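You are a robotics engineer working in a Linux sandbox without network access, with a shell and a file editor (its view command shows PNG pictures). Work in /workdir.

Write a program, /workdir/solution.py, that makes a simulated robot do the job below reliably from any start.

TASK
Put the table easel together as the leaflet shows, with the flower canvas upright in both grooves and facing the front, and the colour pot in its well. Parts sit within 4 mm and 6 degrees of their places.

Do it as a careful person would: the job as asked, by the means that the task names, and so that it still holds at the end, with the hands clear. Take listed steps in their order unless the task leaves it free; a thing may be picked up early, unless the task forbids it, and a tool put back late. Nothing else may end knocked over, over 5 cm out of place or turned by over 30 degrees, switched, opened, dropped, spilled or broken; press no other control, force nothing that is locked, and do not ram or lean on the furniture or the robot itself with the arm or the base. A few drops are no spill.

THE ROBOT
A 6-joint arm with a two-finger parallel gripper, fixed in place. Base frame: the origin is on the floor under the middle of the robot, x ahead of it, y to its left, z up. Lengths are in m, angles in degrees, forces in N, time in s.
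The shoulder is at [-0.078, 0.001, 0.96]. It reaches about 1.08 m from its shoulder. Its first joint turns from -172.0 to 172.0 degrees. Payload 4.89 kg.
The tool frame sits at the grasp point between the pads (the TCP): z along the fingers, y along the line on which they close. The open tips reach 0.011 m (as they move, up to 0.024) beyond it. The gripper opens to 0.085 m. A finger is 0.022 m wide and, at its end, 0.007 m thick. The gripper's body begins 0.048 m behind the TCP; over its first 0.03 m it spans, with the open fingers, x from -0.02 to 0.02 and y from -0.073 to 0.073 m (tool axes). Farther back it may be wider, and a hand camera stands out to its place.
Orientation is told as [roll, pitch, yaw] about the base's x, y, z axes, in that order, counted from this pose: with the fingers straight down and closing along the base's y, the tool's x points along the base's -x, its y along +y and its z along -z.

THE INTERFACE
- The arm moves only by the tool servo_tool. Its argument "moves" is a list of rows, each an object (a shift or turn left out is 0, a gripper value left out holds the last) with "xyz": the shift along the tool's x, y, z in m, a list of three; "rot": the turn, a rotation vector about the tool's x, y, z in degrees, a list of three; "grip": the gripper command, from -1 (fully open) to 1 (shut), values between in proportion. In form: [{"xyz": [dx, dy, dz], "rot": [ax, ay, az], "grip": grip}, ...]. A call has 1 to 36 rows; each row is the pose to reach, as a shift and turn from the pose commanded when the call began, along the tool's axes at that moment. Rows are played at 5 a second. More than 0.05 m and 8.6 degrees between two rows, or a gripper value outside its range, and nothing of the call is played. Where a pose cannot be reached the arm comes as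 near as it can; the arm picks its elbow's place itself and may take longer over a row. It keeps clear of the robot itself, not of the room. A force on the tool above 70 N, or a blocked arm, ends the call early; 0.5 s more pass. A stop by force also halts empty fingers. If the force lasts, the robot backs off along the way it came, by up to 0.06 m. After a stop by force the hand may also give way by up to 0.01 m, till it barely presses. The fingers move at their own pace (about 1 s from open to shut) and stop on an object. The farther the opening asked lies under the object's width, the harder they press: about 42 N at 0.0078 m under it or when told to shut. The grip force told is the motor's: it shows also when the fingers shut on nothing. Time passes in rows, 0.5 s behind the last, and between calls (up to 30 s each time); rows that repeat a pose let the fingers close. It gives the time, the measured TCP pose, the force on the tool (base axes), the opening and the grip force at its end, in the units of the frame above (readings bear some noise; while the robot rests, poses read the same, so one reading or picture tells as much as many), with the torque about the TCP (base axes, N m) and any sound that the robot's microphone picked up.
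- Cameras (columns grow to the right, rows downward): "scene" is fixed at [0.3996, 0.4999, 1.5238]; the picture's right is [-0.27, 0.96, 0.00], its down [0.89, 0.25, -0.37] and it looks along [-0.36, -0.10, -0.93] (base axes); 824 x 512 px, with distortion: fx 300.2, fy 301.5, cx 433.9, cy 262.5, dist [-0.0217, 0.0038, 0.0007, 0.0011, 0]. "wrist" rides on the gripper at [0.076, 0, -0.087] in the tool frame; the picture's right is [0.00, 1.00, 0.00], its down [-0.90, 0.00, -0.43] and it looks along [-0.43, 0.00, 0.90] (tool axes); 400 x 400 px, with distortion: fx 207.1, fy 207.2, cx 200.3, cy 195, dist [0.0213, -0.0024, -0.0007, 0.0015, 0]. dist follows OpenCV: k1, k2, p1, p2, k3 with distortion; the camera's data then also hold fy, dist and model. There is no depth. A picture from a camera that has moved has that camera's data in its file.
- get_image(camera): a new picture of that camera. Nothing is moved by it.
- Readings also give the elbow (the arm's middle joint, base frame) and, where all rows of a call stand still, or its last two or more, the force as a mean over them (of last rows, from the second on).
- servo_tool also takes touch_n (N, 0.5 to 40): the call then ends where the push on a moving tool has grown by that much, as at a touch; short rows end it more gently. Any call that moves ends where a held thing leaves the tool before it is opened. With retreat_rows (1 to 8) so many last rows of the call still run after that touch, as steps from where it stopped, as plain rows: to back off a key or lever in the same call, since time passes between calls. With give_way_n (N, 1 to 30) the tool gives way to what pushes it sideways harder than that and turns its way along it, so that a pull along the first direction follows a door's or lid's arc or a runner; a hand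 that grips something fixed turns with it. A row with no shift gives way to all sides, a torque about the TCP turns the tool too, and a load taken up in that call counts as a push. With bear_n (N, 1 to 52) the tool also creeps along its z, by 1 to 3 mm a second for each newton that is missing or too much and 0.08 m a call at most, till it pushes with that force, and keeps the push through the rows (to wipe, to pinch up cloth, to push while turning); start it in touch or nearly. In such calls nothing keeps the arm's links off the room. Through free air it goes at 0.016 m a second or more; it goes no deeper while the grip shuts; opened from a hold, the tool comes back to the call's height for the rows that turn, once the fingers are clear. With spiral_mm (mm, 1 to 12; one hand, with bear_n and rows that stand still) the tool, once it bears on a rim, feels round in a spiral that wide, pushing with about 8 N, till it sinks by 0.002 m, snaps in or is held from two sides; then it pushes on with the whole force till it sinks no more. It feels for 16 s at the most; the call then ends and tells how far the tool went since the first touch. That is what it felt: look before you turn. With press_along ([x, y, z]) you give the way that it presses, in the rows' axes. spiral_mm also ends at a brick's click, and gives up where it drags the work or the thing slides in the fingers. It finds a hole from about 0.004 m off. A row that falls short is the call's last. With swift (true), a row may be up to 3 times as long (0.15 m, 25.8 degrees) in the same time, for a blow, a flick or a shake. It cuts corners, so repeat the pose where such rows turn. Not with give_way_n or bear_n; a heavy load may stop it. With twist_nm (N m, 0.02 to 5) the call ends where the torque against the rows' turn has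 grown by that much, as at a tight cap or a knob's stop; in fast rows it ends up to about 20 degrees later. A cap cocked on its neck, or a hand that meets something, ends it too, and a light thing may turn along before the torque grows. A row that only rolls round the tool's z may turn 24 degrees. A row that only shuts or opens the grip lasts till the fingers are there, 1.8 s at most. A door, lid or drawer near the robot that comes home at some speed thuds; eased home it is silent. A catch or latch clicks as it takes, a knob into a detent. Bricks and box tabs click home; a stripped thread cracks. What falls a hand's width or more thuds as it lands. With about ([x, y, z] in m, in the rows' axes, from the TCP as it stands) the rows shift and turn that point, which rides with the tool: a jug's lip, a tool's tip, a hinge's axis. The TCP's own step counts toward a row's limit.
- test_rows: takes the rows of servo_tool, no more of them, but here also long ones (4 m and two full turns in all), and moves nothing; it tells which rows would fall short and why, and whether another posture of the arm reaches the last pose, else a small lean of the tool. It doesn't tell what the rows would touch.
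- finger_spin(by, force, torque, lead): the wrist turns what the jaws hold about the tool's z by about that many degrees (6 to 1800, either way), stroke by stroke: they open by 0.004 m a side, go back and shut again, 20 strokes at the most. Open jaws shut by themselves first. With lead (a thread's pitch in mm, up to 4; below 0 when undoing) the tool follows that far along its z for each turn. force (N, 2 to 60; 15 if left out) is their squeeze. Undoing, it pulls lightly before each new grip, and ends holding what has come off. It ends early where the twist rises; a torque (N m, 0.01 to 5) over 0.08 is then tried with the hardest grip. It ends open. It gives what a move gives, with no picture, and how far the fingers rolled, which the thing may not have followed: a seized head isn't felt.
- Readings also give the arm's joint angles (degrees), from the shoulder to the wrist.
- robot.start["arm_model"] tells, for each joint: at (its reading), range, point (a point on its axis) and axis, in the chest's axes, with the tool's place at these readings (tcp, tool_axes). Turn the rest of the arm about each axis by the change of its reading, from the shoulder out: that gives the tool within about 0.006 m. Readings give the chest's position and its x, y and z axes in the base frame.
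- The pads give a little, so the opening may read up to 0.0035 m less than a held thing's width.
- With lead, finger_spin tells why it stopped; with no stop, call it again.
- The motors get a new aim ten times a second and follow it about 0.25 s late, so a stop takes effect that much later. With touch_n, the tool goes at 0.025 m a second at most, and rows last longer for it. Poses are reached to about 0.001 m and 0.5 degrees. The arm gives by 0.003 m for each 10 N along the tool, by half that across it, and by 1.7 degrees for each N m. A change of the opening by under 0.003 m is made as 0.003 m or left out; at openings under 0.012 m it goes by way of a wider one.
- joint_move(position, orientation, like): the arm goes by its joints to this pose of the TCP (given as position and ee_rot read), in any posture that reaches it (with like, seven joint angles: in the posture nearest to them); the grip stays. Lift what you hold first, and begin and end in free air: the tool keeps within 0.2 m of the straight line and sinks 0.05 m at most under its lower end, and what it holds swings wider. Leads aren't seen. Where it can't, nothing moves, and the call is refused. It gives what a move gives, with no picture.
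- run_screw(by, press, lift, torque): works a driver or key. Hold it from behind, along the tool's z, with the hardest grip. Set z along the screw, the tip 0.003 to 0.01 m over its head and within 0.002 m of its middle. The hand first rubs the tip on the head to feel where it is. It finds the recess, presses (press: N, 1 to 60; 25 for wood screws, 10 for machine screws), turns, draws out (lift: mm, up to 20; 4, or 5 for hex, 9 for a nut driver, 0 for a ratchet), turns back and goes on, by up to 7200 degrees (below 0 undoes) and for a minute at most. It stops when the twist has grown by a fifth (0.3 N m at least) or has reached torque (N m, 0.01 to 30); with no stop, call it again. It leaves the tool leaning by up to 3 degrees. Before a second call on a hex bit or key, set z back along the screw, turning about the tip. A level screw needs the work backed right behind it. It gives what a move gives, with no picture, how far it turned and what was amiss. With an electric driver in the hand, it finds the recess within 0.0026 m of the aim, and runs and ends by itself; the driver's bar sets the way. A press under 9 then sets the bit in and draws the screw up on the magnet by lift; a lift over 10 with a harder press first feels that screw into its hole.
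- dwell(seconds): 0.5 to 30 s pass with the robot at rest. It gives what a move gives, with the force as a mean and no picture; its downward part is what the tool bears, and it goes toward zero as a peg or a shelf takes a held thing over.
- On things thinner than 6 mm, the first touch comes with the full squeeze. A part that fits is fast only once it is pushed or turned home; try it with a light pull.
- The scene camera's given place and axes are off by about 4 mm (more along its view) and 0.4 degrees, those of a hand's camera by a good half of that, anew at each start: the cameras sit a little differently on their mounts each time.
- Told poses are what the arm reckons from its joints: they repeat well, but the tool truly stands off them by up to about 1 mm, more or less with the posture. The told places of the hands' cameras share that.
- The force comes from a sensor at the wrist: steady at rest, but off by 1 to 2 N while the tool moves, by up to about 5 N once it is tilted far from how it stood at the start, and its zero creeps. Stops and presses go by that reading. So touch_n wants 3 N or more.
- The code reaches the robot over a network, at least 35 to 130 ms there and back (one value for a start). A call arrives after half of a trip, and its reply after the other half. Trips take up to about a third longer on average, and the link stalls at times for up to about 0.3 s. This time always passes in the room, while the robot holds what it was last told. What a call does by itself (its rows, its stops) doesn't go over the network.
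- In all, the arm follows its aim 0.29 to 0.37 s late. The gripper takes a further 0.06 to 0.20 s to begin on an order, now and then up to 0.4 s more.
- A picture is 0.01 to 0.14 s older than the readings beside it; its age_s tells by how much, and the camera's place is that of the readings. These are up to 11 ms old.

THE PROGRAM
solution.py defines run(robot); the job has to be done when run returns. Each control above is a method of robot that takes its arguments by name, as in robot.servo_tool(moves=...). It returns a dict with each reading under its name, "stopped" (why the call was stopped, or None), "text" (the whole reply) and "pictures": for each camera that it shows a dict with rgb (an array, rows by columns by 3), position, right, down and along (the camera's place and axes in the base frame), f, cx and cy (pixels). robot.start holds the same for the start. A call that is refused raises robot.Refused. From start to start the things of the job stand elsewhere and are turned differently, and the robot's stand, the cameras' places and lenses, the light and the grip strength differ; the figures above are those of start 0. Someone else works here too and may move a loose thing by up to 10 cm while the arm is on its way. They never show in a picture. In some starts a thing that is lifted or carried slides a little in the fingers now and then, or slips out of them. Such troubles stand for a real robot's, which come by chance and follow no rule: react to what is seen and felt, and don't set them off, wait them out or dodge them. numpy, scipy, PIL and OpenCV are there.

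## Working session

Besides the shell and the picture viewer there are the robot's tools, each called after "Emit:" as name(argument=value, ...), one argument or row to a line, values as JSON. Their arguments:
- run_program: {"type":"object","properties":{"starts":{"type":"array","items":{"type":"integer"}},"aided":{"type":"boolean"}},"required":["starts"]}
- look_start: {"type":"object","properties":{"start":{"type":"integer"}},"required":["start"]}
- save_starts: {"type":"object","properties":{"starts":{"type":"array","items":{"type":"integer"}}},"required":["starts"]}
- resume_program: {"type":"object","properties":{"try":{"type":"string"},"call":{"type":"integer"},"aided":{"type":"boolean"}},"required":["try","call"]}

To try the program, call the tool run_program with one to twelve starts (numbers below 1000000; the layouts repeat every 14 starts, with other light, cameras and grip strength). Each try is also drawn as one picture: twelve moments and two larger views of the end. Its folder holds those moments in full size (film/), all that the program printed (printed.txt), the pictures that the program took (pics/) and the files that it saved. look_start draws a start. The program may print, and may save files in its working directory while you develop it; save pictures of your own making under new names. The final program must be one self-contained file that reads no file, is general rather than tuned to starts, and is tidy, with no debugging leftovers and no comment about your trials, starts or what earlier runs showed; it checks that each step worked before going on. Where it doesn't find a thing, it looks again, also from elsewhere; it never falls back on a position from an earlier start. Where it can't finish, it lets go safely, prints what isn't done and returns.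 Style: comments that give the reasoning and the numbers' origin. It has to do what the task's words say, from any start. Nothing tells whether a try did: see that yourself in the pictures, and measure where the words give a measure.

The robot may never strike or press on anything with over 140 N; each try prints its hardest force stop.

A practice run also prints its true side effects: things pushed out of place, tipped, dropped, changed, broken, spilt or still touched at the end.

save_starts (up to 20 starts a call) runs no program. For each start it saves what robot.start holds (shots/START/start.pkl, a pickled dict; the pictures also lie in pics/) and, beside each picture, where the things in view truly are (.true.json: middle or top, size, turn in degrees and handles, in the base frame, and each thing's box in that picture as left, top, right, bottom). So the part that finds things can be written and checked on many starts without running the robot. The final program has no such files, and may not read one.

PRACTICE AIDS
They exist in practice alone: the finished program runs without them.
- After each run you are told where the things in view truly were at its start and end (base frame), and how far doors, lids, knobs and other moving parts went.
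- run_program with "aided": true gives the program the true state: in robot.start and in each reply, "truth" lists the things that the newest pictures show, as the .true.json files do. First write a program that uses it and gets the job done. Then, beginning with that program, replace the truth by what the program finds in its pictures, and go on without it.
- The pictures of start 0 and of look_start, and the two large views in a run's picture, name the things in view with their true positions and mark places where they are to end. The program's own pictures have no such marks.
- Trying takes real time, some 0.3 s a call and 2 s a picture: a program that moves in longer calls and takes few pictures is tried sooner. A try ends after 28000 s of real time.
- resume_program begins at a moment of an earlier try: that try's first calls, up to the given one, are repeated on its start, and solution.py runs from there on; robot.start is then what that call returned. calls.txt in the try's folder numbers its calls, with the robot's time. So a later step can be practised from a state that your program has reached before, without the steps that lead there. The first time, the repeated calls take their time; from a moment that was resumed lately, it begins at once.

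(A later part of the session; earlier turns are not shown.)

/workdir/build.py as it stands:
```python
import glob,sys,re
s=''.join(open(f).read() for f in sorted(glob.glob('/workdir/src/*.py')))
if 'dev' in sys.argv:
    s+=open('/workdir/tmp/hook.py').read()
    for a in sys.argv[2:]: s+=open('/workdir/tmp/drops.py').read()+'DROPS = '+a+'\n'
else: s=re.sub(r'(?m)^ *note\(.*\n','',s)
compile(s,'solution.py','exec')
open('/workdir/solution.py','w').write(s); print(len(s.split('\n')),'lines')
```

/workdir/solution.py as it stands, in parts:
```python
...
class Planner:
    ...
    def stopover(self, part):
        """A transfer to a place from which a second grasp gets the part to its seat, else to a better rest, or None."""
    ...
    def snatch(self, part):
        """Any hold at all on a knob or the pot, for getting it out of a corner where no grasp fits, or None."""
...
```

Emit:
run_program(
  starts=[128,129,130,131,132,133,134,135,136,137,138,139],
)

```text
start 128: the program ran to its end; ended at 659 s after 285 calls; force stops 0; side effects: none; picture: runs/033_start128/film.png
truly, at the start (base frame, m): easel post middle [0.255, 0.677, 0.834], turned 0.0 degrees; post knob middle [0.152, 0.73, 0.763], turned 147.0 degrees; easel post middle [0.185, 0.677, 0.834], turned 0.0 degrees; post knob middle [0.289, 0.76, 0.752], turned 174.0 degrees; easel ledge middle [0.245, 0.493, 0.759], turned 0.0 degrees; flower canvas middle [0.685, 0.652, 0.794], turned -90.0 degrees; clamp bar middle [0.785, 0.643, 0.757], turned 116.0 degrees; sealed colour pot middle [0.425, 0.482, 0.769], turned -77.0 degrees; easel work board middle [0.445, 0.587, 0.759], turned 0.0 degrees; easel foot middle [0.445, 0.639, 0.767], turned 0.0 degrees
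truly, at the end (base frame, m): easel post middle [0.517, 0.647, 0.84], turned -15.0 degrees; post knob middle [0.517, 0.647, 0.925], turned 72.0 degrees; easel post middle [0.373, 0.647, 0.84], turned -31.0 degrees; post knob middle [0.373, 0.647, 0.925], turned 82.0 degrees; easel ledge middle [0.445, 0.622, 0.795], turned 0.0 degrees; flower canvas middle [0.445, 0.647, 0.844], turned 0.0 degrees; clamp bar middle [0.445, 0.647, 0.893], turned 180.0 degrees; sealed colour pot middle [0.445, 0.605, 0.81], turned -32.0 degrees; easel foot middle [0.445, 0.639, 0.767], turned 0.0 degrees; easel work board middle [0.445, 0.587, 0.759], turned 0.0 degrees; painting shirt middle [0.386, 0.935, 0.776], its own corners (two of the hem, then the upper outer ends) [[0.39, 0.856, 0.745], [0.382, 0.928, 0.745], [0.484, 0.984, 0.745], [0.309, 0.88, 0.745]], the middle of its top edge [0.409, 1.019, 0.749], 21% lying open; washing tub middle [0.395, 0.932, 0.782], turned 0.0 degrees
The easel is together.

start 129: the program ran to its end; ended at 617 s after 282 calls; force stops 0; side effects: none; picture: runs/033_start129/film.png
truly, at the start (base frame, m): easel post middle [0.255, 0.727, 0.834], turned 0.0 degrees; post knob middle [0.133, 0.759, 0.763], turned -151.0 degrees; easel post middle [0.185, 0.727, 0.834], turned 0.0 degrees; post knob middle [0.254, 0.652, 0.763], turned 119.0 degrees; easel ledge middle [0.183, 0.545, 0.759], turned 171.0 degrees; flower canvas middle [0.685, 0.702, 0.794], turned -90.0 degrees; clamp bar middle [0.757, 0.584, 0.759], turned -113.0 degrees; sealed colour pot middle [0.465, 0.548, 0.769], turned 171.0 degrees
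truly, at the end (base frame, m): easel post middle [0.517, 0.697, 0.84], turned -30.0 degrees; post knob middle [0.516, 0.697, 0.925], turned 134.0 degrees; easel post middle [0.373, 0.697, 0.84], turned -15.0 degrees; post knob middle [0.373, 0.697, 0.925], turned 141.0 degrees; easel ledge middle [0.445, 0.673, 0.795], turned 0.0 degrees; flower canvas middle [0.444, 0.696, 0.844], turned 0.0 degrees; clamp bar middle [0.445, 0.696, 0.893], turned 180.0 degrees; sealed colour pot middle [0.445, 0.657, 0.81], turned -144.0 degrees; easel foot middle [0.445, 0.69, 0.767], turned 0.0 degrees; easel work board middle [0.445, 0.637, 0.759], turned 0.0 degrees; painting shirt middle [0.386, 0.985, 0.776], its own corners (two of the hem, then the upper outer ends) [[0.39, 0.906, 0.745], [0.382, 0.978, 0.745], [0.484, 1.034, 0.745], [0.309, 0.93, 0.745]], the middle of its top edge [0.409, 1.069, 0.749], 21% lying open
truly, parts that move: white kit box right front ear turns from 90 (shut) to 0 (open) degrees: -0 at the start, -0 to -0 on the way, -0 at the end; white kit box right back ear turns from 90 (shut) to 0 (open) degrees: 0 at the start, 0 to 0 on the way, 0 at the end; white kit box inner wall turns from 90 (shut) to 0 (open) degrees: -0 at the start, -0 to -0 on the way, -0 at the end; white kit box front wall turns from 90 (shut) to 0 (open) degrees: -0 at the start, -0 to -0 on the way, -0 at the end; white kit box right side turns from 90 (shut) to 0 (open) degrees: 0 at the start, 0 to 0 on the way, 0 at the end
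Trouble: the left knob is no longer where it was.
The easel is together.

start 130: the program ran to its end; ended at 744 s after 323 calls; force stops 0; side effects: none; picture: runs/033_start130/film.png
truly, at the start (base frame, m): easel post middle [0.355, 0.627, 0.834], turned 0.0 degrees; post knob middle [0.159, 0.649, 0.754], turned 74.0 degrees; easel post middle [0.285, 0.627, 0.834], turned 0.0 degrees; post knob middle [0.327, 0.521, 0.763], turned 151.0 degrees; easel ledge middle [0.345, 0.443, 0.759], turned 0.0 degrees; flower canvas middle [0.785, 0.602, 0.794], turned -90.0 degrees; clamp bar middle [0.798, 0.447, 0.759], turned -33.0 degrees; sealed colour pot middle [0.545, 0.447, 0.769], turned 0.0 degrees; easel work board middle [0.545, 0.537, 0.759], turned 0.0 degrees; easel foot middle [0.545, 0.589, 0.767], turned 0.0 degrees
truly, at the end (base frame, m): easel post middle [0.617, 0.597, 0.84], turned -12.0 degrees; post knob middle [0.473, 0.597, 0.925], turned 74.0 degrees; easel post middle [0.473, 0.597, 0.84], turned 1.0 degrees; post knob middle [0.617, 0.597, 0.925], turned 177.0 degrees; easel ledge middle [0.545, 0.573, 0.795], turned 0.0 degrees; flower canvas middle [0.546, 0.597, 0.844], turned 0.0 degrees; clamp bar middle [0.545, 0.597, 0.893], turned 0.0 degrees; sealed colour pot middle [0.545, 0.556, 0.81], turned 60.0 degrees; easel foot middle [0.545, 0.589, 0.767], turned 0.0 degrees; easel work board middle [0.545, 0.537, 0.759], turned 0.0 degrees
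truly, parts that move: white kit box right front ear turns from 90 (shut) to 0 (open) degrees: -0 at the start, -0 to -0 on the way, -0 at the end; white kit box right side turns from 90 (shut) to 0 (open) degrees: 0 at the start, 0 to 0 on the way, 0 at the end; white kit box right back ear turns from 90 (shut) to 0 (open) degrees: 0 at the start, 0 to 0 on the way, 0 at the end; white kit box right lid wing turns from 90 (shut) to 0 (open) degrees: 0 at the start, 0 to 0 on the way, 0 at the end; white kit box inner wall turns from 90 (shut) to 0 (open) degrees: -0 at the start, -0 to -0 on the way, -0 at the end
Trouble: stopped in row 4: the held thing left the tool; the commanded pose is now the measured one.
Trouble: the right knob is no longer where it was.
The easel is together.

start 131: the program ran to its end; ended at 547 s after 241 calls; force stops 0; side effects: none; picture: runs/033_start131/film.png
truly, at the start (base frame, m): easel post middle [0.255, 0.577, 0.834], turned 0.0 degrees; post knob middle [0.068, 0.627, 0.754], turned 132.0 degrees; easel post middle [0.185, 0.577, 0.834], turned 0.0 degrees; post knob middle [0.295, 0.499, 0.763], turned 2.0 degrees; easel ledge middle [0.216, 0.39, 0.759], turned -153.0 degrees; flower canvas middle [0.685, 0.552, 0.794], turned -90.0 degrees; clamp bar middle [0.746, 0.393, 0.759], turned -45.0 degrees; sealed colour pot middle [0.445, 0.397, 0.769], turned 0.0 degrees
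truly, at the end (base frame, m): easel post middle [0.517, 0.547, 0.84], turned -13.0 degrees; post knob middle [0.373, 0.546, 0.925], turned 132.0 degrees; easel post middle [0.373, 0.547, 0.84], turned -13.0 degrees; post knob middle [0.517, 0.546, 0.925], turned -42.0 degrees; easel ledge middle [0.444, 0.523, 0.795], turned 0.0 degrees; flower canvas middle [0.445, 0.547, 0.844], turned 0.0 degrees; clamp bar middle [0.446, 0.547, 0.893], turned 0.0 degrees; sealed colour pot middle [0.445, 0.507, 0.81], turned 60.0 degrees; easel foot middle [0.445, 0.539, 0.767], turned 0.0 degrees; easel work board middle [0.445, 0.487, 0.759], turned 0.0 degrees; painting shirt middle [0.386, 0.835, 0.776], its own corners (two of the hem, then the upper outer ends) [[0.39, 0.756, 0.745], [0.382, 0.828, 0.745], [0.484, 0.884, 0.745], [0.309, 0.78, 0.745]], the middle of its top edge [0.409, 0.919, 0.749], 21% lying open; washing tub middle [0.395, 0.832, 0.782], turned 0.0 degrees; easel leaflet middle [0.788, 0.774, 0.873], turned 1.0 degrees
The easel is together.

start 132: the program ran to its end; ended at 541 s after 239 calls; force stops 0; side effects: none; picture: runs/033_start132/film.png
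truly, at the start (base frame, m): easel post middle [0.305, 0.577, 0.834], turned 0.0 degrees; post knob middle [0.145, 0.469, 0.752], turned 100.0 degrees; easel post middle [0.235, 0.577, 0.834], turned 0.0 degrees; post knob middle [0.3, 0.467, 0.763], turned -169.0 degrees; easel ledge middle [0.263, 0.372, 0.759], turned 173.0 degrees; flower canvas middle [0.735, 0.552, 0.794], turned -90.0 degrees; clamp bar middle [0.695, 0.397, 0.759], turned 0.0 degrees; sealed colour pot middle [0.495, 0.397, 0.769], turned 0.0 degrees
truly, at the end (base frame, m): easel post middle [0.567, 0.547, 0.84], turned -15.0 degrees; post knob middle [0.423, 0.547, 0.925], turned 150.0 degrees; easel post middle [0.423, 0.547, 0.84], turned -15.0 degrees; post knob middle [0.567, 0.546, 0.925], turned -169.0 degrees; easel ledge middle [0.495, 0.522, 0.795], turned 0.0 degrees; flower canvas middle [0.495, 0.546, 0.844], turned 0.0 degrees; clamp bar middle [0.495, 0.546, 0.893], turned 0.0 degrees; sealed colour pot middle [0.495, 0.505, 0.81], turned 60.0 degrees; easel foot middle [0.495, 0.539, 0.767], turned 0.0 degrees; easel work board middle [0.495, 0.487, 0.759], turned 0.0 degrees; painting shirt middle [0.436, 0.835, 0.776], its own corners (two of the hem, then the upper outer ends) [[0.44, 0.756, 0.745], [0.432, 0.828, 0.745], [0.534, 0.884, 0.745], [0.359, 0.78, 0.745]], the middle of its top edge [0.459, 0.919, 0.749], 21% lying open; washing tub middle [0.445, 0.832, 0.782], turned 0.0 degrees
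truly, parts that move: white kit box right back ear turns from 90 (shut) to 0 (open) degrees: 0 at the start, 0 to 0 on the way, 0 at the end; white kit box right lid wing turns from 90 (shut) to 0 (open) degrees: 0 at the start, 0 to 0 on the way, 0 at the end; white kit box right side turns from 90 (shut) to 0 (open) degrees: 0 at the start, 0 to 0 on the way, 0 at the end; white kit box right front ear turns from 90 (shut) to 0 (open) degrees: -0 at the start, -0 to -0 on the way, -0 at the end
The easel is together.

start 133: the program ran to its end; ended at 529 s after 239 calls; force stops 0; side effects: none; picture: runs/033_start133/film.png
truly, at the start (base frame, m): easel post middle [0.305, 0.577, 0.834], turned 0.0 degrees; post knob middle [0.171, 0.406, 0.763], turned -36.0 degrees; easel post middle [0.235, 0.577, 0.834], turned 0.0 degrees; post knob middle [0.294, 0.54, 0.763], turned -14.0 degrees; easel ledge middle [0.295, 0.393, 0.759], turned 0.0 degrees; flower canvas middle [0.735, 0.552, 0.794], turned -90.0 degrees; clamp bar middle [0.749, 0.395, 0.759], turned 35.0 degrees; sealed colour pot middle [0.499, 0.379, 0.769], turned 16.0 degrees; easel work board middle [0.495, 0.487, 0.759], turned 0.0 degrees; easel foot middle [0.495, 0.539, 0.767], turned 0.0 degrees
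truly, at the end (base frame, m): easel post middle [0.567, 0.547, 0.84], turned -15.0 degrees; post knob middle [0.423, 0.546, 0.925], turned -112.0 degrees; easel post middle [0.423, 0.547, 0.84], turned -16.0 degrees; post knob middle [0.567, 0.547, 0.925], turned -44.0 degrees; easel ledge middle [0.495, 0.522, 0.795], turned 0.0 degrees; flower canvas middle [0.494, 0.547, 0.844], turned 0.0 degrees; clamp bar middle [0.496, 0.547, 0.893], turned 0.0 degrees; sealed colour pot middle [0.495, 0.506, 0.81], turned 76.0 degrees; easel foot middle [0.495, 0.54, 0.767], turned 0.0 degrees; easel work board middle [0.495, 0.487, 0.759], turned 0.0 degrees; painting shirt middle [0.436, 0.835, 0.776], its own corners (two of the hem, then the upper outer ends) [[0.44, 0.756, 0.745], [0.432, 0.828, 0.745], [0.534, 0.884, 0.745], [0.359, 0.78, 0.745]], the middle of its top edge [0.459, 0.919, 0.749], 21% lying open; washing tub middle [0.445, 0.832, 0.782], turned 0.0 degrees
truly, parts that move: white kit box right front ear turns from 90 (shut) to 0 (open) degrees: -0 at the start, -0 to -0 on the way, -0 at the end; white kit box right back ear turns from 90 (shut) to 0 (open) degrees: 0 at the start, 0 to 0 on the way, 0 at the end; white kit box right lid wing turns from 90 (shut) to 0 (open) degrees: 0 at the start, 0 to 0 on the way, 0 at the end; white kit box right side turns from 90 (shut) to 0 (open) degrees: 0 at the start, 0 to 0 on the way, 0 at the end; white kit box front wall turns from 90 (shut) to 0 (open) degrees: -0 at the start, -0 to -0 on the way, -0 at the end
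The easel is together.

start 134: the program ran to its end; ended at 699 s after 296 calls; force stops 0; side effects: none; picture: runs/033_start134/film.png
truly, at the start (base frame, m): easel post middle [0.355, 0.577, 0.834], turned 0.0 degrees; post knob middle [0.182, 0.561, 0.754], turned 11.0 degrees; easel post middle [0.285, 0.577, 0.834], turned 0.0 degrees; post knob middle [0.467, 0.664, 0.752], turned -178.0 degrees; easel ledge middle [0.373, 0.368, 0.759], turned -159.0 degrees; flower canvas middle [0.785, 0.552, 0.794], turned -90.0 degrees; clamp bar middle [0.848, 0.417, 0.759], turned 28.0 degrees; sealed colour pot middle [0.527, 0.404, 0.769], turned 36.0 degrees; easel work board middle [0.545, 0.487, 0.759], turned 0.0 degrees; easel foot middle [0.545, 0.539, 0.767], turned 0.0 degrees
truly, at the end (base frame, m): easel post middle [0.617, 0.547, 0.84], turned 0.0 degrees; post knob middle [0.617, 0.547, 0.925], turned 30.0 degrees; easel post middle [0.473, 0.547, 0.84], turned 0.0 degrees; post knob middle [0.473, 0.546, 0.925], turned 173.0 degrees; easel ledge middle [0.545, 0.523, 0.795], turned 0.0 degrees; flower canvas middle [0.545, 0.548, 0.844], turned 0.0 degrees; clamp bar middle [0.546, 0.548, 0.893], turned 0.0 degrees; sealed colour pot middle [0.546, 0.507, 0.81], turned 84.0 degrees; easel foot middle [0.545, 0.54, 0.767], turned 0.0 degrees; easel work board middle [0.545, 0.487, 0.759], turned 0.0 degrees; painting shirt middle [0.486, 0.835, 0.776], its own corners (two of the hem, then the upper outer ends) [[0.49, 0.756, 0.745], [0.482, 0.828, 0.745], [0.584, 0.884, 0.745], [0.409, 0.78, 0.745]], the middle of its top edge [0.509, 0.919, 0.749], 21% lying open; washing tub middle [0.495, 0.832, 0.782],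 turned 0.0 degrees
Trouble: the colour pot did not come up.
Trouble: stopped in row 3: the held thing left the tool; the commanded pose is now the measured one.
The easel is together.

start 135: the program ran to its end; ended at 669 s after 286 calls; force stops 0; side effects: none; picture: runs/033_start135/film.png
truly, at the start (base frame, m): easel post middle [0.405, 0.627, 0.834], turned 0.0 degrees; post knob middle [0.267, 0.521, 0.763], turned -18.0 degrees; easel post middle [0.335, 0.627, 0.834], turned 0.0 degrees; post knob middle [0.486, 0.708, 0.752], turned 7.0 degrees; easel ledge middle [0.395, 0.443, 0.759], turned 0.0 degrees; flower canvas middle [0.835, 0.602, 0.794], turned -90.0 degrees; clamp bar middle [0.795, 0.447, 0.759], turned 0.0 degrees; sealed colour pot middle [0.595, 0.447, 0.769], turned 0.0 degrees
truly, at the end (base frame, m): easel post middle [0.667, 0.597, 0.84], turned -14.0 degrees; post knob middle [0.668, 0.597, 0.925], turned 42.0 degrees; easel post middle [0.523, 0.597, 0.84], turned -15.0 degrees; post knob middle [0.523, 0.597, 0.925], turned 83.0 degrees; easel ledge middle [0.595, 0.572, 0.795], turned 0.0 degrees; flower canvas middle [0.594, 0.597, 0.844], turned 0.0 degrees; clamp bar middle [0.596, 0.597, 0.893], turned 0.0 degrees; sealed colour pot middle [0.595, 0.557, 0.81], turned 60.0 degrees; easel foot middle [0.595, 0.59, 0.767], turned 0.0 degrees; easel work board middle [0.595, 0.537, 0.759], turned 0.0 degrees; painting shirt middle [0.536, 0.885, 0.776], its own corners (two of the hem, then the upper outer ends) [[0.54, 0.806, 0.745], [0.532, 0.878, 0.745], [0.634, 0.934, 0.745], [0.459, 0.83, 0.745]], the middle of its top edge [0.559, 0.969, 0.749], 21% lying open; washing tub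 middle [0.545, 0.882, 0.782], turned 0.0 degrees
The easel is together.

start 136: the program ran to its end; ended at 616 s after 279 calls; force stops 0; side effects: none; picture: runs/033_start136/film.png
truly, at the start (base frame, m): easel post middle [0.355, 0.677, 0.834], turned 0.0 degrees; post knob middle [0.166, 0.644, 0.754], turned -109.0 degrees; easel post middle [0.285, 0.677, 0.834], turned 0.0 degrees; post knob middle [0.347, 0.575, 0.763], turned -155.0 degrees; easel ledge middle [0.345, 0.493, 0.759], turned 0.0 degrees; flower canvas middle [0.785, 0.652, 0.794], turned -90.0 degrees; clamp bar middle [0.841, 0.495, 0.759], turned 21.0 degrees; sealed colour pot middle [0.532, 0.503, 0.769], turned -77.0 degrees
truly, at the end (base frame, m): easel post middle [0.617, 0.647, 0.84], turned -15.0 degrees; post knob middle [0.617, 0.646, 0.925], turned -128.0 degrees; easel post middle [0.473, 0.647, 0.84], turned 1.0 degrees; post knob middle [0.473, 0.647, 0.925], turned -140.0 degrees; easel ledge middle [0.545, 0.624, 0.795], turned 0.0 degrees; flower canvas middle [0.546, 0.648, 0.844], turned 0.0 degrees; clamp bar middle [0.546, 0.648, 0.893], turned 0.0 degrees; sealed colour pot middle [0.545, 0.608, 0.81], turned -13.0 degrees; easel foot middle [0.545, 0.639, 0.767], turned 0.0 degrees; easel work board middle [0.545, 0.587, 0.759], turned 0.0 degrees; painting shirt middle [0.486, 0.935, 0.776], its own corners (two of the hem, then the upper outer ends) [[0.49, 0.856, 0.745], [0.482, 0.928, 0.745], [0.584, 0.984, 0.745], [0.409, 0.88, 0.745]], the middle of its top edge [0.509, 1.019, 0.749], 21% lying open; washing tub middle [0.495, 0.932, 0.782], turned 0.0 degrees
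Trouble: the left knob is no longer where it was.
The easel is together.

start 137: the program ran to its end; ended at 524 s after 239 calls; force stops 0; side effects: none; picture: runs/033_start137/film.png
truly, at the start (base frame, m): easel post middle [0.355, 0.627, 0.834], turned 0.0 degrees; post knob middle [0.263, 0.673, 0.763], turned 171.0 degrees; easel post middle [0.285, 0.627, 0.834], turned 0.0 degrees; post knob middle [0.318, 0.582, 0.763], turned -80.0 degrees; easel ledge middle [0.345, 0.443, 0.759], turned 0.0 degrees; flower canvas middle [0.785, 0.602, 0.794], turned -90.0 degrees; clamp bar middle [0.836, 0.449, 0.759], turned -32.0 degrees; sealed colour pot middle [0.555, 0.449, 0.769], turned 74.0 degrees
truly, at the end (base frame, m): easel post middle [0.617, 0.597, 0.84], turned 0.0 degrees; post knob middle [0.617, 0.596, 0.925], turned 81.0 degrees; easel post middle [0.473, 0.597, 0.84], turned -15.0 degrees; post knob middle [0.473, 0.597, 0.925], turned -80.0 degrees; easel ledge middle [0.545, 0.573, 0.795], turned 0.0 degrees; flower canvas middle [0.545, 0.597, 0.844], turned 0.0 degrees; clamp bar middle [0.546, 0.597, 0.893], turned -1.0 degrees; sealed colour pot middle [0.545, 0.557, 0.81], turned 135.0 degrees; easel foot middle [0.545, 0.589, 0.767], turned 0.0 degrees; easel work board middle [0.545, 0.537, 0.759], turned 0.0 degrees; painting shirt middle [0.486, 0.885, 0.776], its own corners (two of the hem, then the upper outer ends) [[0.49, 0.806, 0.745], [0.482, 0.878, 0.745], [0.584, 0.934, 0.745], [0.409, 0.83, 0.745]], the middle of its top edge [0.509, 0.969, 0.749], 21% lying open
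truly, parts that move: white kit box right front ear turns from 90 (shut) to 0 (open) degrees: -0 at the start, -0 to -0 on the way, -0 at the end; white kit box right side turns from 90 (shut) to 0 (open) degrees: 0 at the start, 0 to 0 on the way, 0 at the end; white kit box right back ear turns from 90 (shut) to 0 (open) degrees: 0 at the start, 0 to 0 on the way, 0 at the end; white kit box right lid wing turns from 90 (shut) to 0 (open) degrees: 0 at the start, 0 to 0 on the way, 0 at the end; white kit box inner wall turns from 90 (shut) to 0 (open) degrees: -0 at the start, -0 to -0 on the way, -0 at the end; white kit box front wall turns from 90 (shut) to 0 (open) degrees: -0 at the start, -0 to -0 on the way, -0 at the end
The easel is together.

start 138: the program ran to its end; ended at 515 s after 239 calls; force stops 0; side effects: none; picture: runs/033_start138/film.png
truly, at the start (base frame, m): easel post middle [0.305, 0.627, 0.834], turned 0.0 degrees; post knob middle [0.213, 0.59, 0.763], turned 92.0 degrees; easel post middle [0.235, 0.627, 0.834], turned 0.0 degrees; post knob middle [0.499, 0.718, 0.754], turned 75.0 degrees; easel ledge middle [0.302, 0.401, 0.759], turned 16.0 degrees; flower canvas middle [0.735, 0.602, 0.794], turned -90.0 degrees; clamp bar middle [0.782, 0.469, 0.759], turned 11.0 degrees; sealed colour pot middle [0.495, 0.447, 0.769], turned 0.0 degrees; easel work board middle [0.495, 0.537, 0.759], turned 0.0 degrees; easel foot middle [0.495, 0.589, 0.767], turned 0.0 degrees
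truly, at the end (base frame, m): easel post middle [0.567, 0.597, 0.84], turned -13.0 degrees; post knob middle [0.423, 0.596, 0.925], turned 47.0 degrees; easel post middle [0.423, 0.596, 0.84], turned -11.0 degrees; post knob middle [0.567, 0.596, 0.925], turned 45.0 degrees; easel ledge middle [0.495, 0.572, 0.795], turned 0.0 degrees; flower canvas middle [0.495, 0.596, 0.844], turned 0.0 degrees; clamp bar middle [0.495, 0.596, 0.893], turned 0.0 degrees; sealed colour pot middle [0.495, 0.556, 0.81], turned 60.0 degrees; easel foot middle [0.495, 0.589, 0.767], turned 0.0 degrees; easel work board middle [0.495, 0.537, 0.759], turned 0.0 degrees; painting shirt middle [0.436, 0.885, 0.776], its own corners (two of the hem, then the upper outer ends) [[0.44, 0.806, 0.745], [0.432, 0.878, 0.745], [0.534, 0.934, 0.745], [0.359, 0.83, 0.745]], the middle of its top edge [0.459, 0.969, 0.749], 21% lying open
The easel is together.

start 139: the program ran to its end; ended at 657 s after 280 calls; force stops 0; side effects: none; picture: runs/033_start139/film.png
truly, at the start (base frame, m): easel post middle [0.482, 0.617, 0.834], turned -45.0 degrees; post knob middle [0.313, 0.708, 0.754], turned -163.0 degrees; easel post middle [0.433, 0.666, 0.834], turned -45.0 degrees; post knob middle [0.578, 0.646, 0.754], turned -173.0 degrees; easel ledge middle [0.36, 0.464, 0.759], turned 124.0 degrees; flower canvas middle [0.769, 0.295, 0.794], turned -135.0 degrees; clamp bar middle [0.864, 0.27, 0.759], turned 53.0 degrees; sealed colour pot middle [0.489, 0.355, 0.769], turned -45.0 degrees
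truly, at the end (base frame, m): easel post middle [0.646, 0.41, 0.84], turned -60.0 degrees; post knob middle [0.646, 0.41, 0.925], turned -133.0 degrees; easel post middle [0.544, 0.512, 0.84], turned -40.0 degrees; post knob middle [0.544, 0.512, 0.925], turned 157.0 degrees; easel ledge middle [0.578, 0.444, 0.795], turned -45.0 degrees; flower canvas middle [0.595, 0.461, 0.844], turned -45.0 degrees; clamp bar middle [0.595, 0.461, 0.893], turned -45.0 degrees; sealed colour pot middle [0.566, 0.432, 0.81], turned -30.0 degrees; easel foot middle [0.59, 0.456, 0.767], turned -45.0 degrees; easel work board middle [0.553, 0.419, 0.759], turned -45.0 degrees; painting shirt middle [0.757, 0.707, 0.776], its own corners (two of the hem, then the upper outer ends) [[0.704, 0.647, 0.745], [0.75, 0.704, 0.745], [0.862, 0.672, 0.745], [0.664, 0.722, 0.745]], the middle of its top edge [0.833, 0.75, 0.749], 21% lying open; washing tub middle [0.762, 0.698, 0.782], turned -45.0 degrees
truly, parts that move: white kit box right side turns from 90 (shut) to 0 (open) degrees: 0 at the start, 0 to 0 on the way, 0 at the end; white kit box right front ear turns from 90 (shut) to 0 (open) degrees: -0 at the start, -0 to -0 on the way, -0 at the end; white kit box front wall turns from 90 (shut) to 0 (open) degrees: -0 at the start, -0 to -0 on the way, -0 at the end
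Trouble: stopped in row 5: the held thing left the tool; the commanded pose is now the measured one.
The easel is together.
```

```bash
cd /workdir && python3 build.py && cp solution.py tmp/solution_v5.py && cp -r src/. tmp/src_v5/ && cat > tmp/b.sh <<'E'
for r in /workdir/runs/$1_start*; do echo "$(basename $r): $(grep -E '=====|^stopover|^snatch|^raise|!!|SLID|^poke' $r/trace.txt | sed -E 's/===== mount /|/; s/===== /|/; s/ -?[01]$//; s/^poke.*/./; s/^stopover.*/VIA/; s/^snatch.*/SNATCH/; s/hold SLID ([0-9.]+) px still ([-0-9.]+) /SLID\1/; s/!! Trouble: /!/; s/!! The easel is together./OK/' | cut -c1-50 | tr -d '\n' | tr -s ' ')"; done
E
bash tmp/b.sh 033; grep -h -A2 "DROP canvas" runs/0*/trace.txt | head -5; grep -h "LANDED flower" runs/0*/trace.txt
```

```text
2057 lines
033_start128: |right post.|left post.|ledge.SLID0.37[-0.4 -0.1 0.1 0.4 4.3 -0. ].|canvas.|clamp barVIASLID0.32[-1. 0.4 3.6 -1.2 -3.4 0. ].|right knob..|left knobVIA..|colour pot.OK
033_start129: |right post.|left post.|ledgeSLID0.51[-0. -0.6 6. 0.2 -0.4 -0.1].|canvas......|clamp bar.|right knob..|left knob!the left knob is no longer where it was.|left knob..|colour pot.OK
033_start130: |right post.|left post.|ledge.|canvas......|clamp bar!stopped in row 4: the held thing left the tool; t|clamp bar.|right knob!the right knob is no longer where it was.|right knob..|left knob..|correct clamp bar|colour pot.OK
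033_start131: |right postSLID0.15[-0.1 -0.1 0.8 -0.5 -0.2 0.3].|left postSLID0.16[-0.3 0.1 1.4 0.1 0.1 -0.1].|ledge..|canvas.|clamp barSLID0.15[ 0.2 -0. 2.8 -0.4 0.5 0.2].|right knob..|left knob..|colour pot.OK
033_start132: |right post.|left post.|ledge.|canvas.|clamp bar.|right knob..|left knob..|colour pot.OK
033_start133: |right post.|left post.|ledge.|canvas.|clamp bar.|right knob..|left knob..|colour pot.OK
033_start134: |right post.|left post.|ledge.|canvas.|clamp bar.|right knobSLID0.69[-0.9 -0. 9.4 -0.7 1.6 0.1]...|left knobVIASLID0.11[-0.4 0.1 1.6 -0.4 1. -0.2]..|colour pot!the colour pot did not come up.!stopped in row 3: the held thing left the tool; t|colour pot.OK
033_start135: |right post.|left post.|ledge.|canvasVIASLID0.22[ 0.7 -0.3 0.6 -0.7 -1.7 -0.3].|clamp bar.|right knob..|left knobVIA..|colour pot.OK
033_start136: |right post.|left post.|ledge.|canvasVIASLID0.16[ 0.7 -0.2 5.6 0.6 1.3 0. ].|clamp bar.|right knob..|left knob!the left knob is no longer where it was.|left knob..|colour pot.OK
033_start137: |right post.|left post.|ledge.|canvas.|clamp bar.|right knob..|left knob..|colour pot.OK
033_start138: |right post.|left post.|ledge.|canvas.|clamp bar.|right knob..|left knob..|colour pot.OK
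033_start139: |right post.|left post.|ledge!stopped in row 5: the held thing left the tool; t|ledge.|canvasSLID0.11[ 0.5 -0.1 3. 0.1 -0.2 0. ].|clamp bar.|right knob..|left knob..|colour pot.OK
```

```bash
cd /workdir && ls && grep -n -i "poke" runs/033_start129/trace.txt | head -40; grep -n -i "poke" src/*.py | head -40
```

```text
build.py
pics
runs
shots
solution.py
src
start0
tmp
102:poke [0. 0. 0.] height -0.12656276329425786
149:poke [0. 0. 0.] height 0.05012420507288784
206:poke [0. 0. 0.] height -0.18710205224381493
254:poke [-0.  0.  0.] height 6.612916201730434
260:poke [-0.  1.  0.] height 6.512916201730445
266:poke [ 0. -1. -0.] height 6.512916201730445
272:poke [-0.  2.  0.] height 6.412916201730456
278:poke [ 0. -2. -0.] height 12.41291620173046
284:poke [-0.  0.  0.] height 6.203470819189261
334:poke [0. 0. 0.] height 0.11818417894726707
386:poke [0. 0. 0.] height 8.090015191798084
388:poke [0. 0. 0.] height 6.290015191798171
576:poke [0. 0. 0.] height 10.219706472780699
578:poke [0. 0. 0.] height 7.818554277474576
641:poke [0. 0. 0.] height 0.3694255136027502
src/j_hand.py:14:POKES = sorted((np.array([i + j % 2 / 2, j * 0.87, 0]) * 1.6 * MM for i in range(-3, 3) for j in range(-2, 3)),
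src/j_hand.py:226:        def descend(poke, touch):
src/j_hand.py:229:            rows = [frame(poke) @ pose @ inverse(self.in_hand) for pose in way if pose[2, 3] < level + FINE / 2]
src/j_hand.py:234:            note("poke", poke * 1000, "height", (self.carried()[2, 3] - self.target(part)[2, 3]) * 1000)
src/j_hand.py:240:        pokes = [y * MM * across for y in (0, 1, -1, 2, -2, 3, -3)] if part.shape is CANVAS else list(POKES)
src/j_hand.py:246:        while pokes:
src/j_hand.py:247:            poke = pokes.pop(0)
src/j_hand.py:248:            height = descend(poke, TOUCH)
src/j_hand.py:253:                    descend(poke, 7)
src/j_hand.py:260:                pokes = [earlier for level, earlier in landings if level < rim - depth][:1] + pokes
src/j_hand.py:261:            landings.append((height, poke))
```

```bash
cd /workdir && cat src/k_job.py
```

```text
# ----------------------------------------------------------------------------
# The job
# ----------------------------------------------------------------------------

MOUNTINGS = 6    # attempts at each part
STOPOVERS = 4    # in one attempt; a part that lies upside down takes two
CORRECTIONS = 2  # for each part that sits off its place
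GOOD_FIT = 0.65  # of the task's tolerance; the rest is kept for what the measuring may be off by


class Job:
    def __init__(self, robot):
        self.arm = Arm(robot)
        self.room = Room(self.arm)
        self.lookout = Lookout(self.arm, self.room)
        self.planner = Planner(self.room)
        self.handler = Handler(self.arm, self.room, self.lookout)

    def mount(self, part):
        """Takes the part to its seat, by way of free spots on the board if one grasp can't do it."""
        handler = self.handler
        for _ in range(STOPOVERS + 1):
            shots = self.lookout.locate(part)
            if part.shape is CANVAS:
                self.lookout.face_canvas(shots)
            if self.room.entered(part, part.pose):
                part.seated = True
                self.correct(part)  # what has merely fallen in may not be home
                return
            if transfer := self.planner.direct(part, part.pose):
                note("direct", transfer.cost, lean(transfer.take.tool), lean(transfer.put.tool))
                handler.pick_up(part, transfer.take, shots)
                handler.carry(part, transfer.put)
                handler.insert(part, transfer.put)
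                if part.shape is KNOB:
                    handler.press_home(self.planner.press(part))
                return
            if transfer := self.planner.stopover(part):
                note("stopover", transfer.cost, lean(transfer.take.tool), lean(transfer.put.tool), transfer.take.grasp.skew)
                handler.pick_up(part, transfer.take, shots)
                handler.set_down(transfer.put)
            elif part.shape in (KNOB, POT) and (hold := self.planner.snatch(part)):
                note("snatch", hold.cost, lean(hold.tool), hold.grasp.width, hold.opening, hold.grasp.skew)
                handler.grasp(part, hold)
                handler.bring_down(self.planner.refuge(part, hold))
                handler.let_go()
            else:
                break
        raise Trouble(f"no grasp gets the {part.name} to its seat")

    def correct(self, part):
        if part.shape is KNOB and part.pose[2, 3] - self.room.place(part)[2, 3] > 2 * MM:
            hold = self.planner.squaring(part)  # pressing would only jam a knob that sits cocked
            if hold:
                self.handler.square_up(hold)
            self.handler.press_home(self.planner.press(part))
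            return
        hold = self.planner.regrip(part)
        if hold is None:
            raise Trouble(f"the {part.name} sits off its place, where the fingers can't get at it")
        self.handler.straighten(part, hold)

    def steps(self):
        """What to do next, as (action, part): the leaflet's order, with each part put right before the next."""
        room, tried = self.room, collections.Counter()
        while True:
            todo = [(self.correct, part) if part.seated else (self.mount, part) for part in room.parts
                    if not part.seated or (room.misfit(part) > GOOD_FIT and tried[self.correct, part] < CORRECTIONS)]
            if not todo or tried[todo[0]] == MOUNTINGS:
                return
            tried[todo[0]] += 1
            yield todo[0]

    def attempt(self, action, *arguments):
        """The action's result; after trouble None, with the hand empty and clear."""
        try:
            return action(*arguments)
        except Trouble as trouble:
            print(f"Trouble: {trouble}.")
        handler = self.handler
        # What is on its way in is let go there. Hanging askew, it would pull the posts out with it.
        if handler.laden() and not self.room.entered(handler.held, handler.carried()):
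            handler.bring_down(self.planner.refuge(handler.held, handler.taken))
        handler.let_go()
        return None

    def assemble(self):
        """Does the job as far as it goes, and returns the last shots of the easel."""
        self.lookout.take_stock()
        for action, part in self.steps():
            note("=====", action.__name__, part.name, part.side)
            self.attempt(action, part)
            if part.pose is None:  # if it has fallen on the easel unseen, it spoils the measuring
                self.attempt(self.lookout.locate, part)
            shots = self.attempt(self.lookout.inspect) or self.lookout.inspect()
        return shots

    def shortfalls(self, shots):
        """What the last look at the easel shows to be undone."""
        room = self.room
        missing = [part.name for part in room.parts if not part.seated]
        if missing:
            yield f"the easel lacks its {', '.join(missing)}"
        for part in room.parts:
            if part.seated and room.misfit(part) > 1:
                yield f"the {part.name} sits off its place"
        canvas = room.part(CANVAS)
        if canvas.seated and shots and self.lookout.finder.painted(canvas.pose, shots) < PAINTED:
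            yield "the flowers don't face the front"

    def run(self):
        shots = []
        try:
            shots = self.assemble()
        except Trouble as trouble:
            print(f"Giving up: {trouble}.")
        undone = list(self.shortfalls(shots))
        print(f"Not done: {'; '.join(undone)}." if undone else "The easel is together.")


def run(robot):
    Job(robot).run()
```

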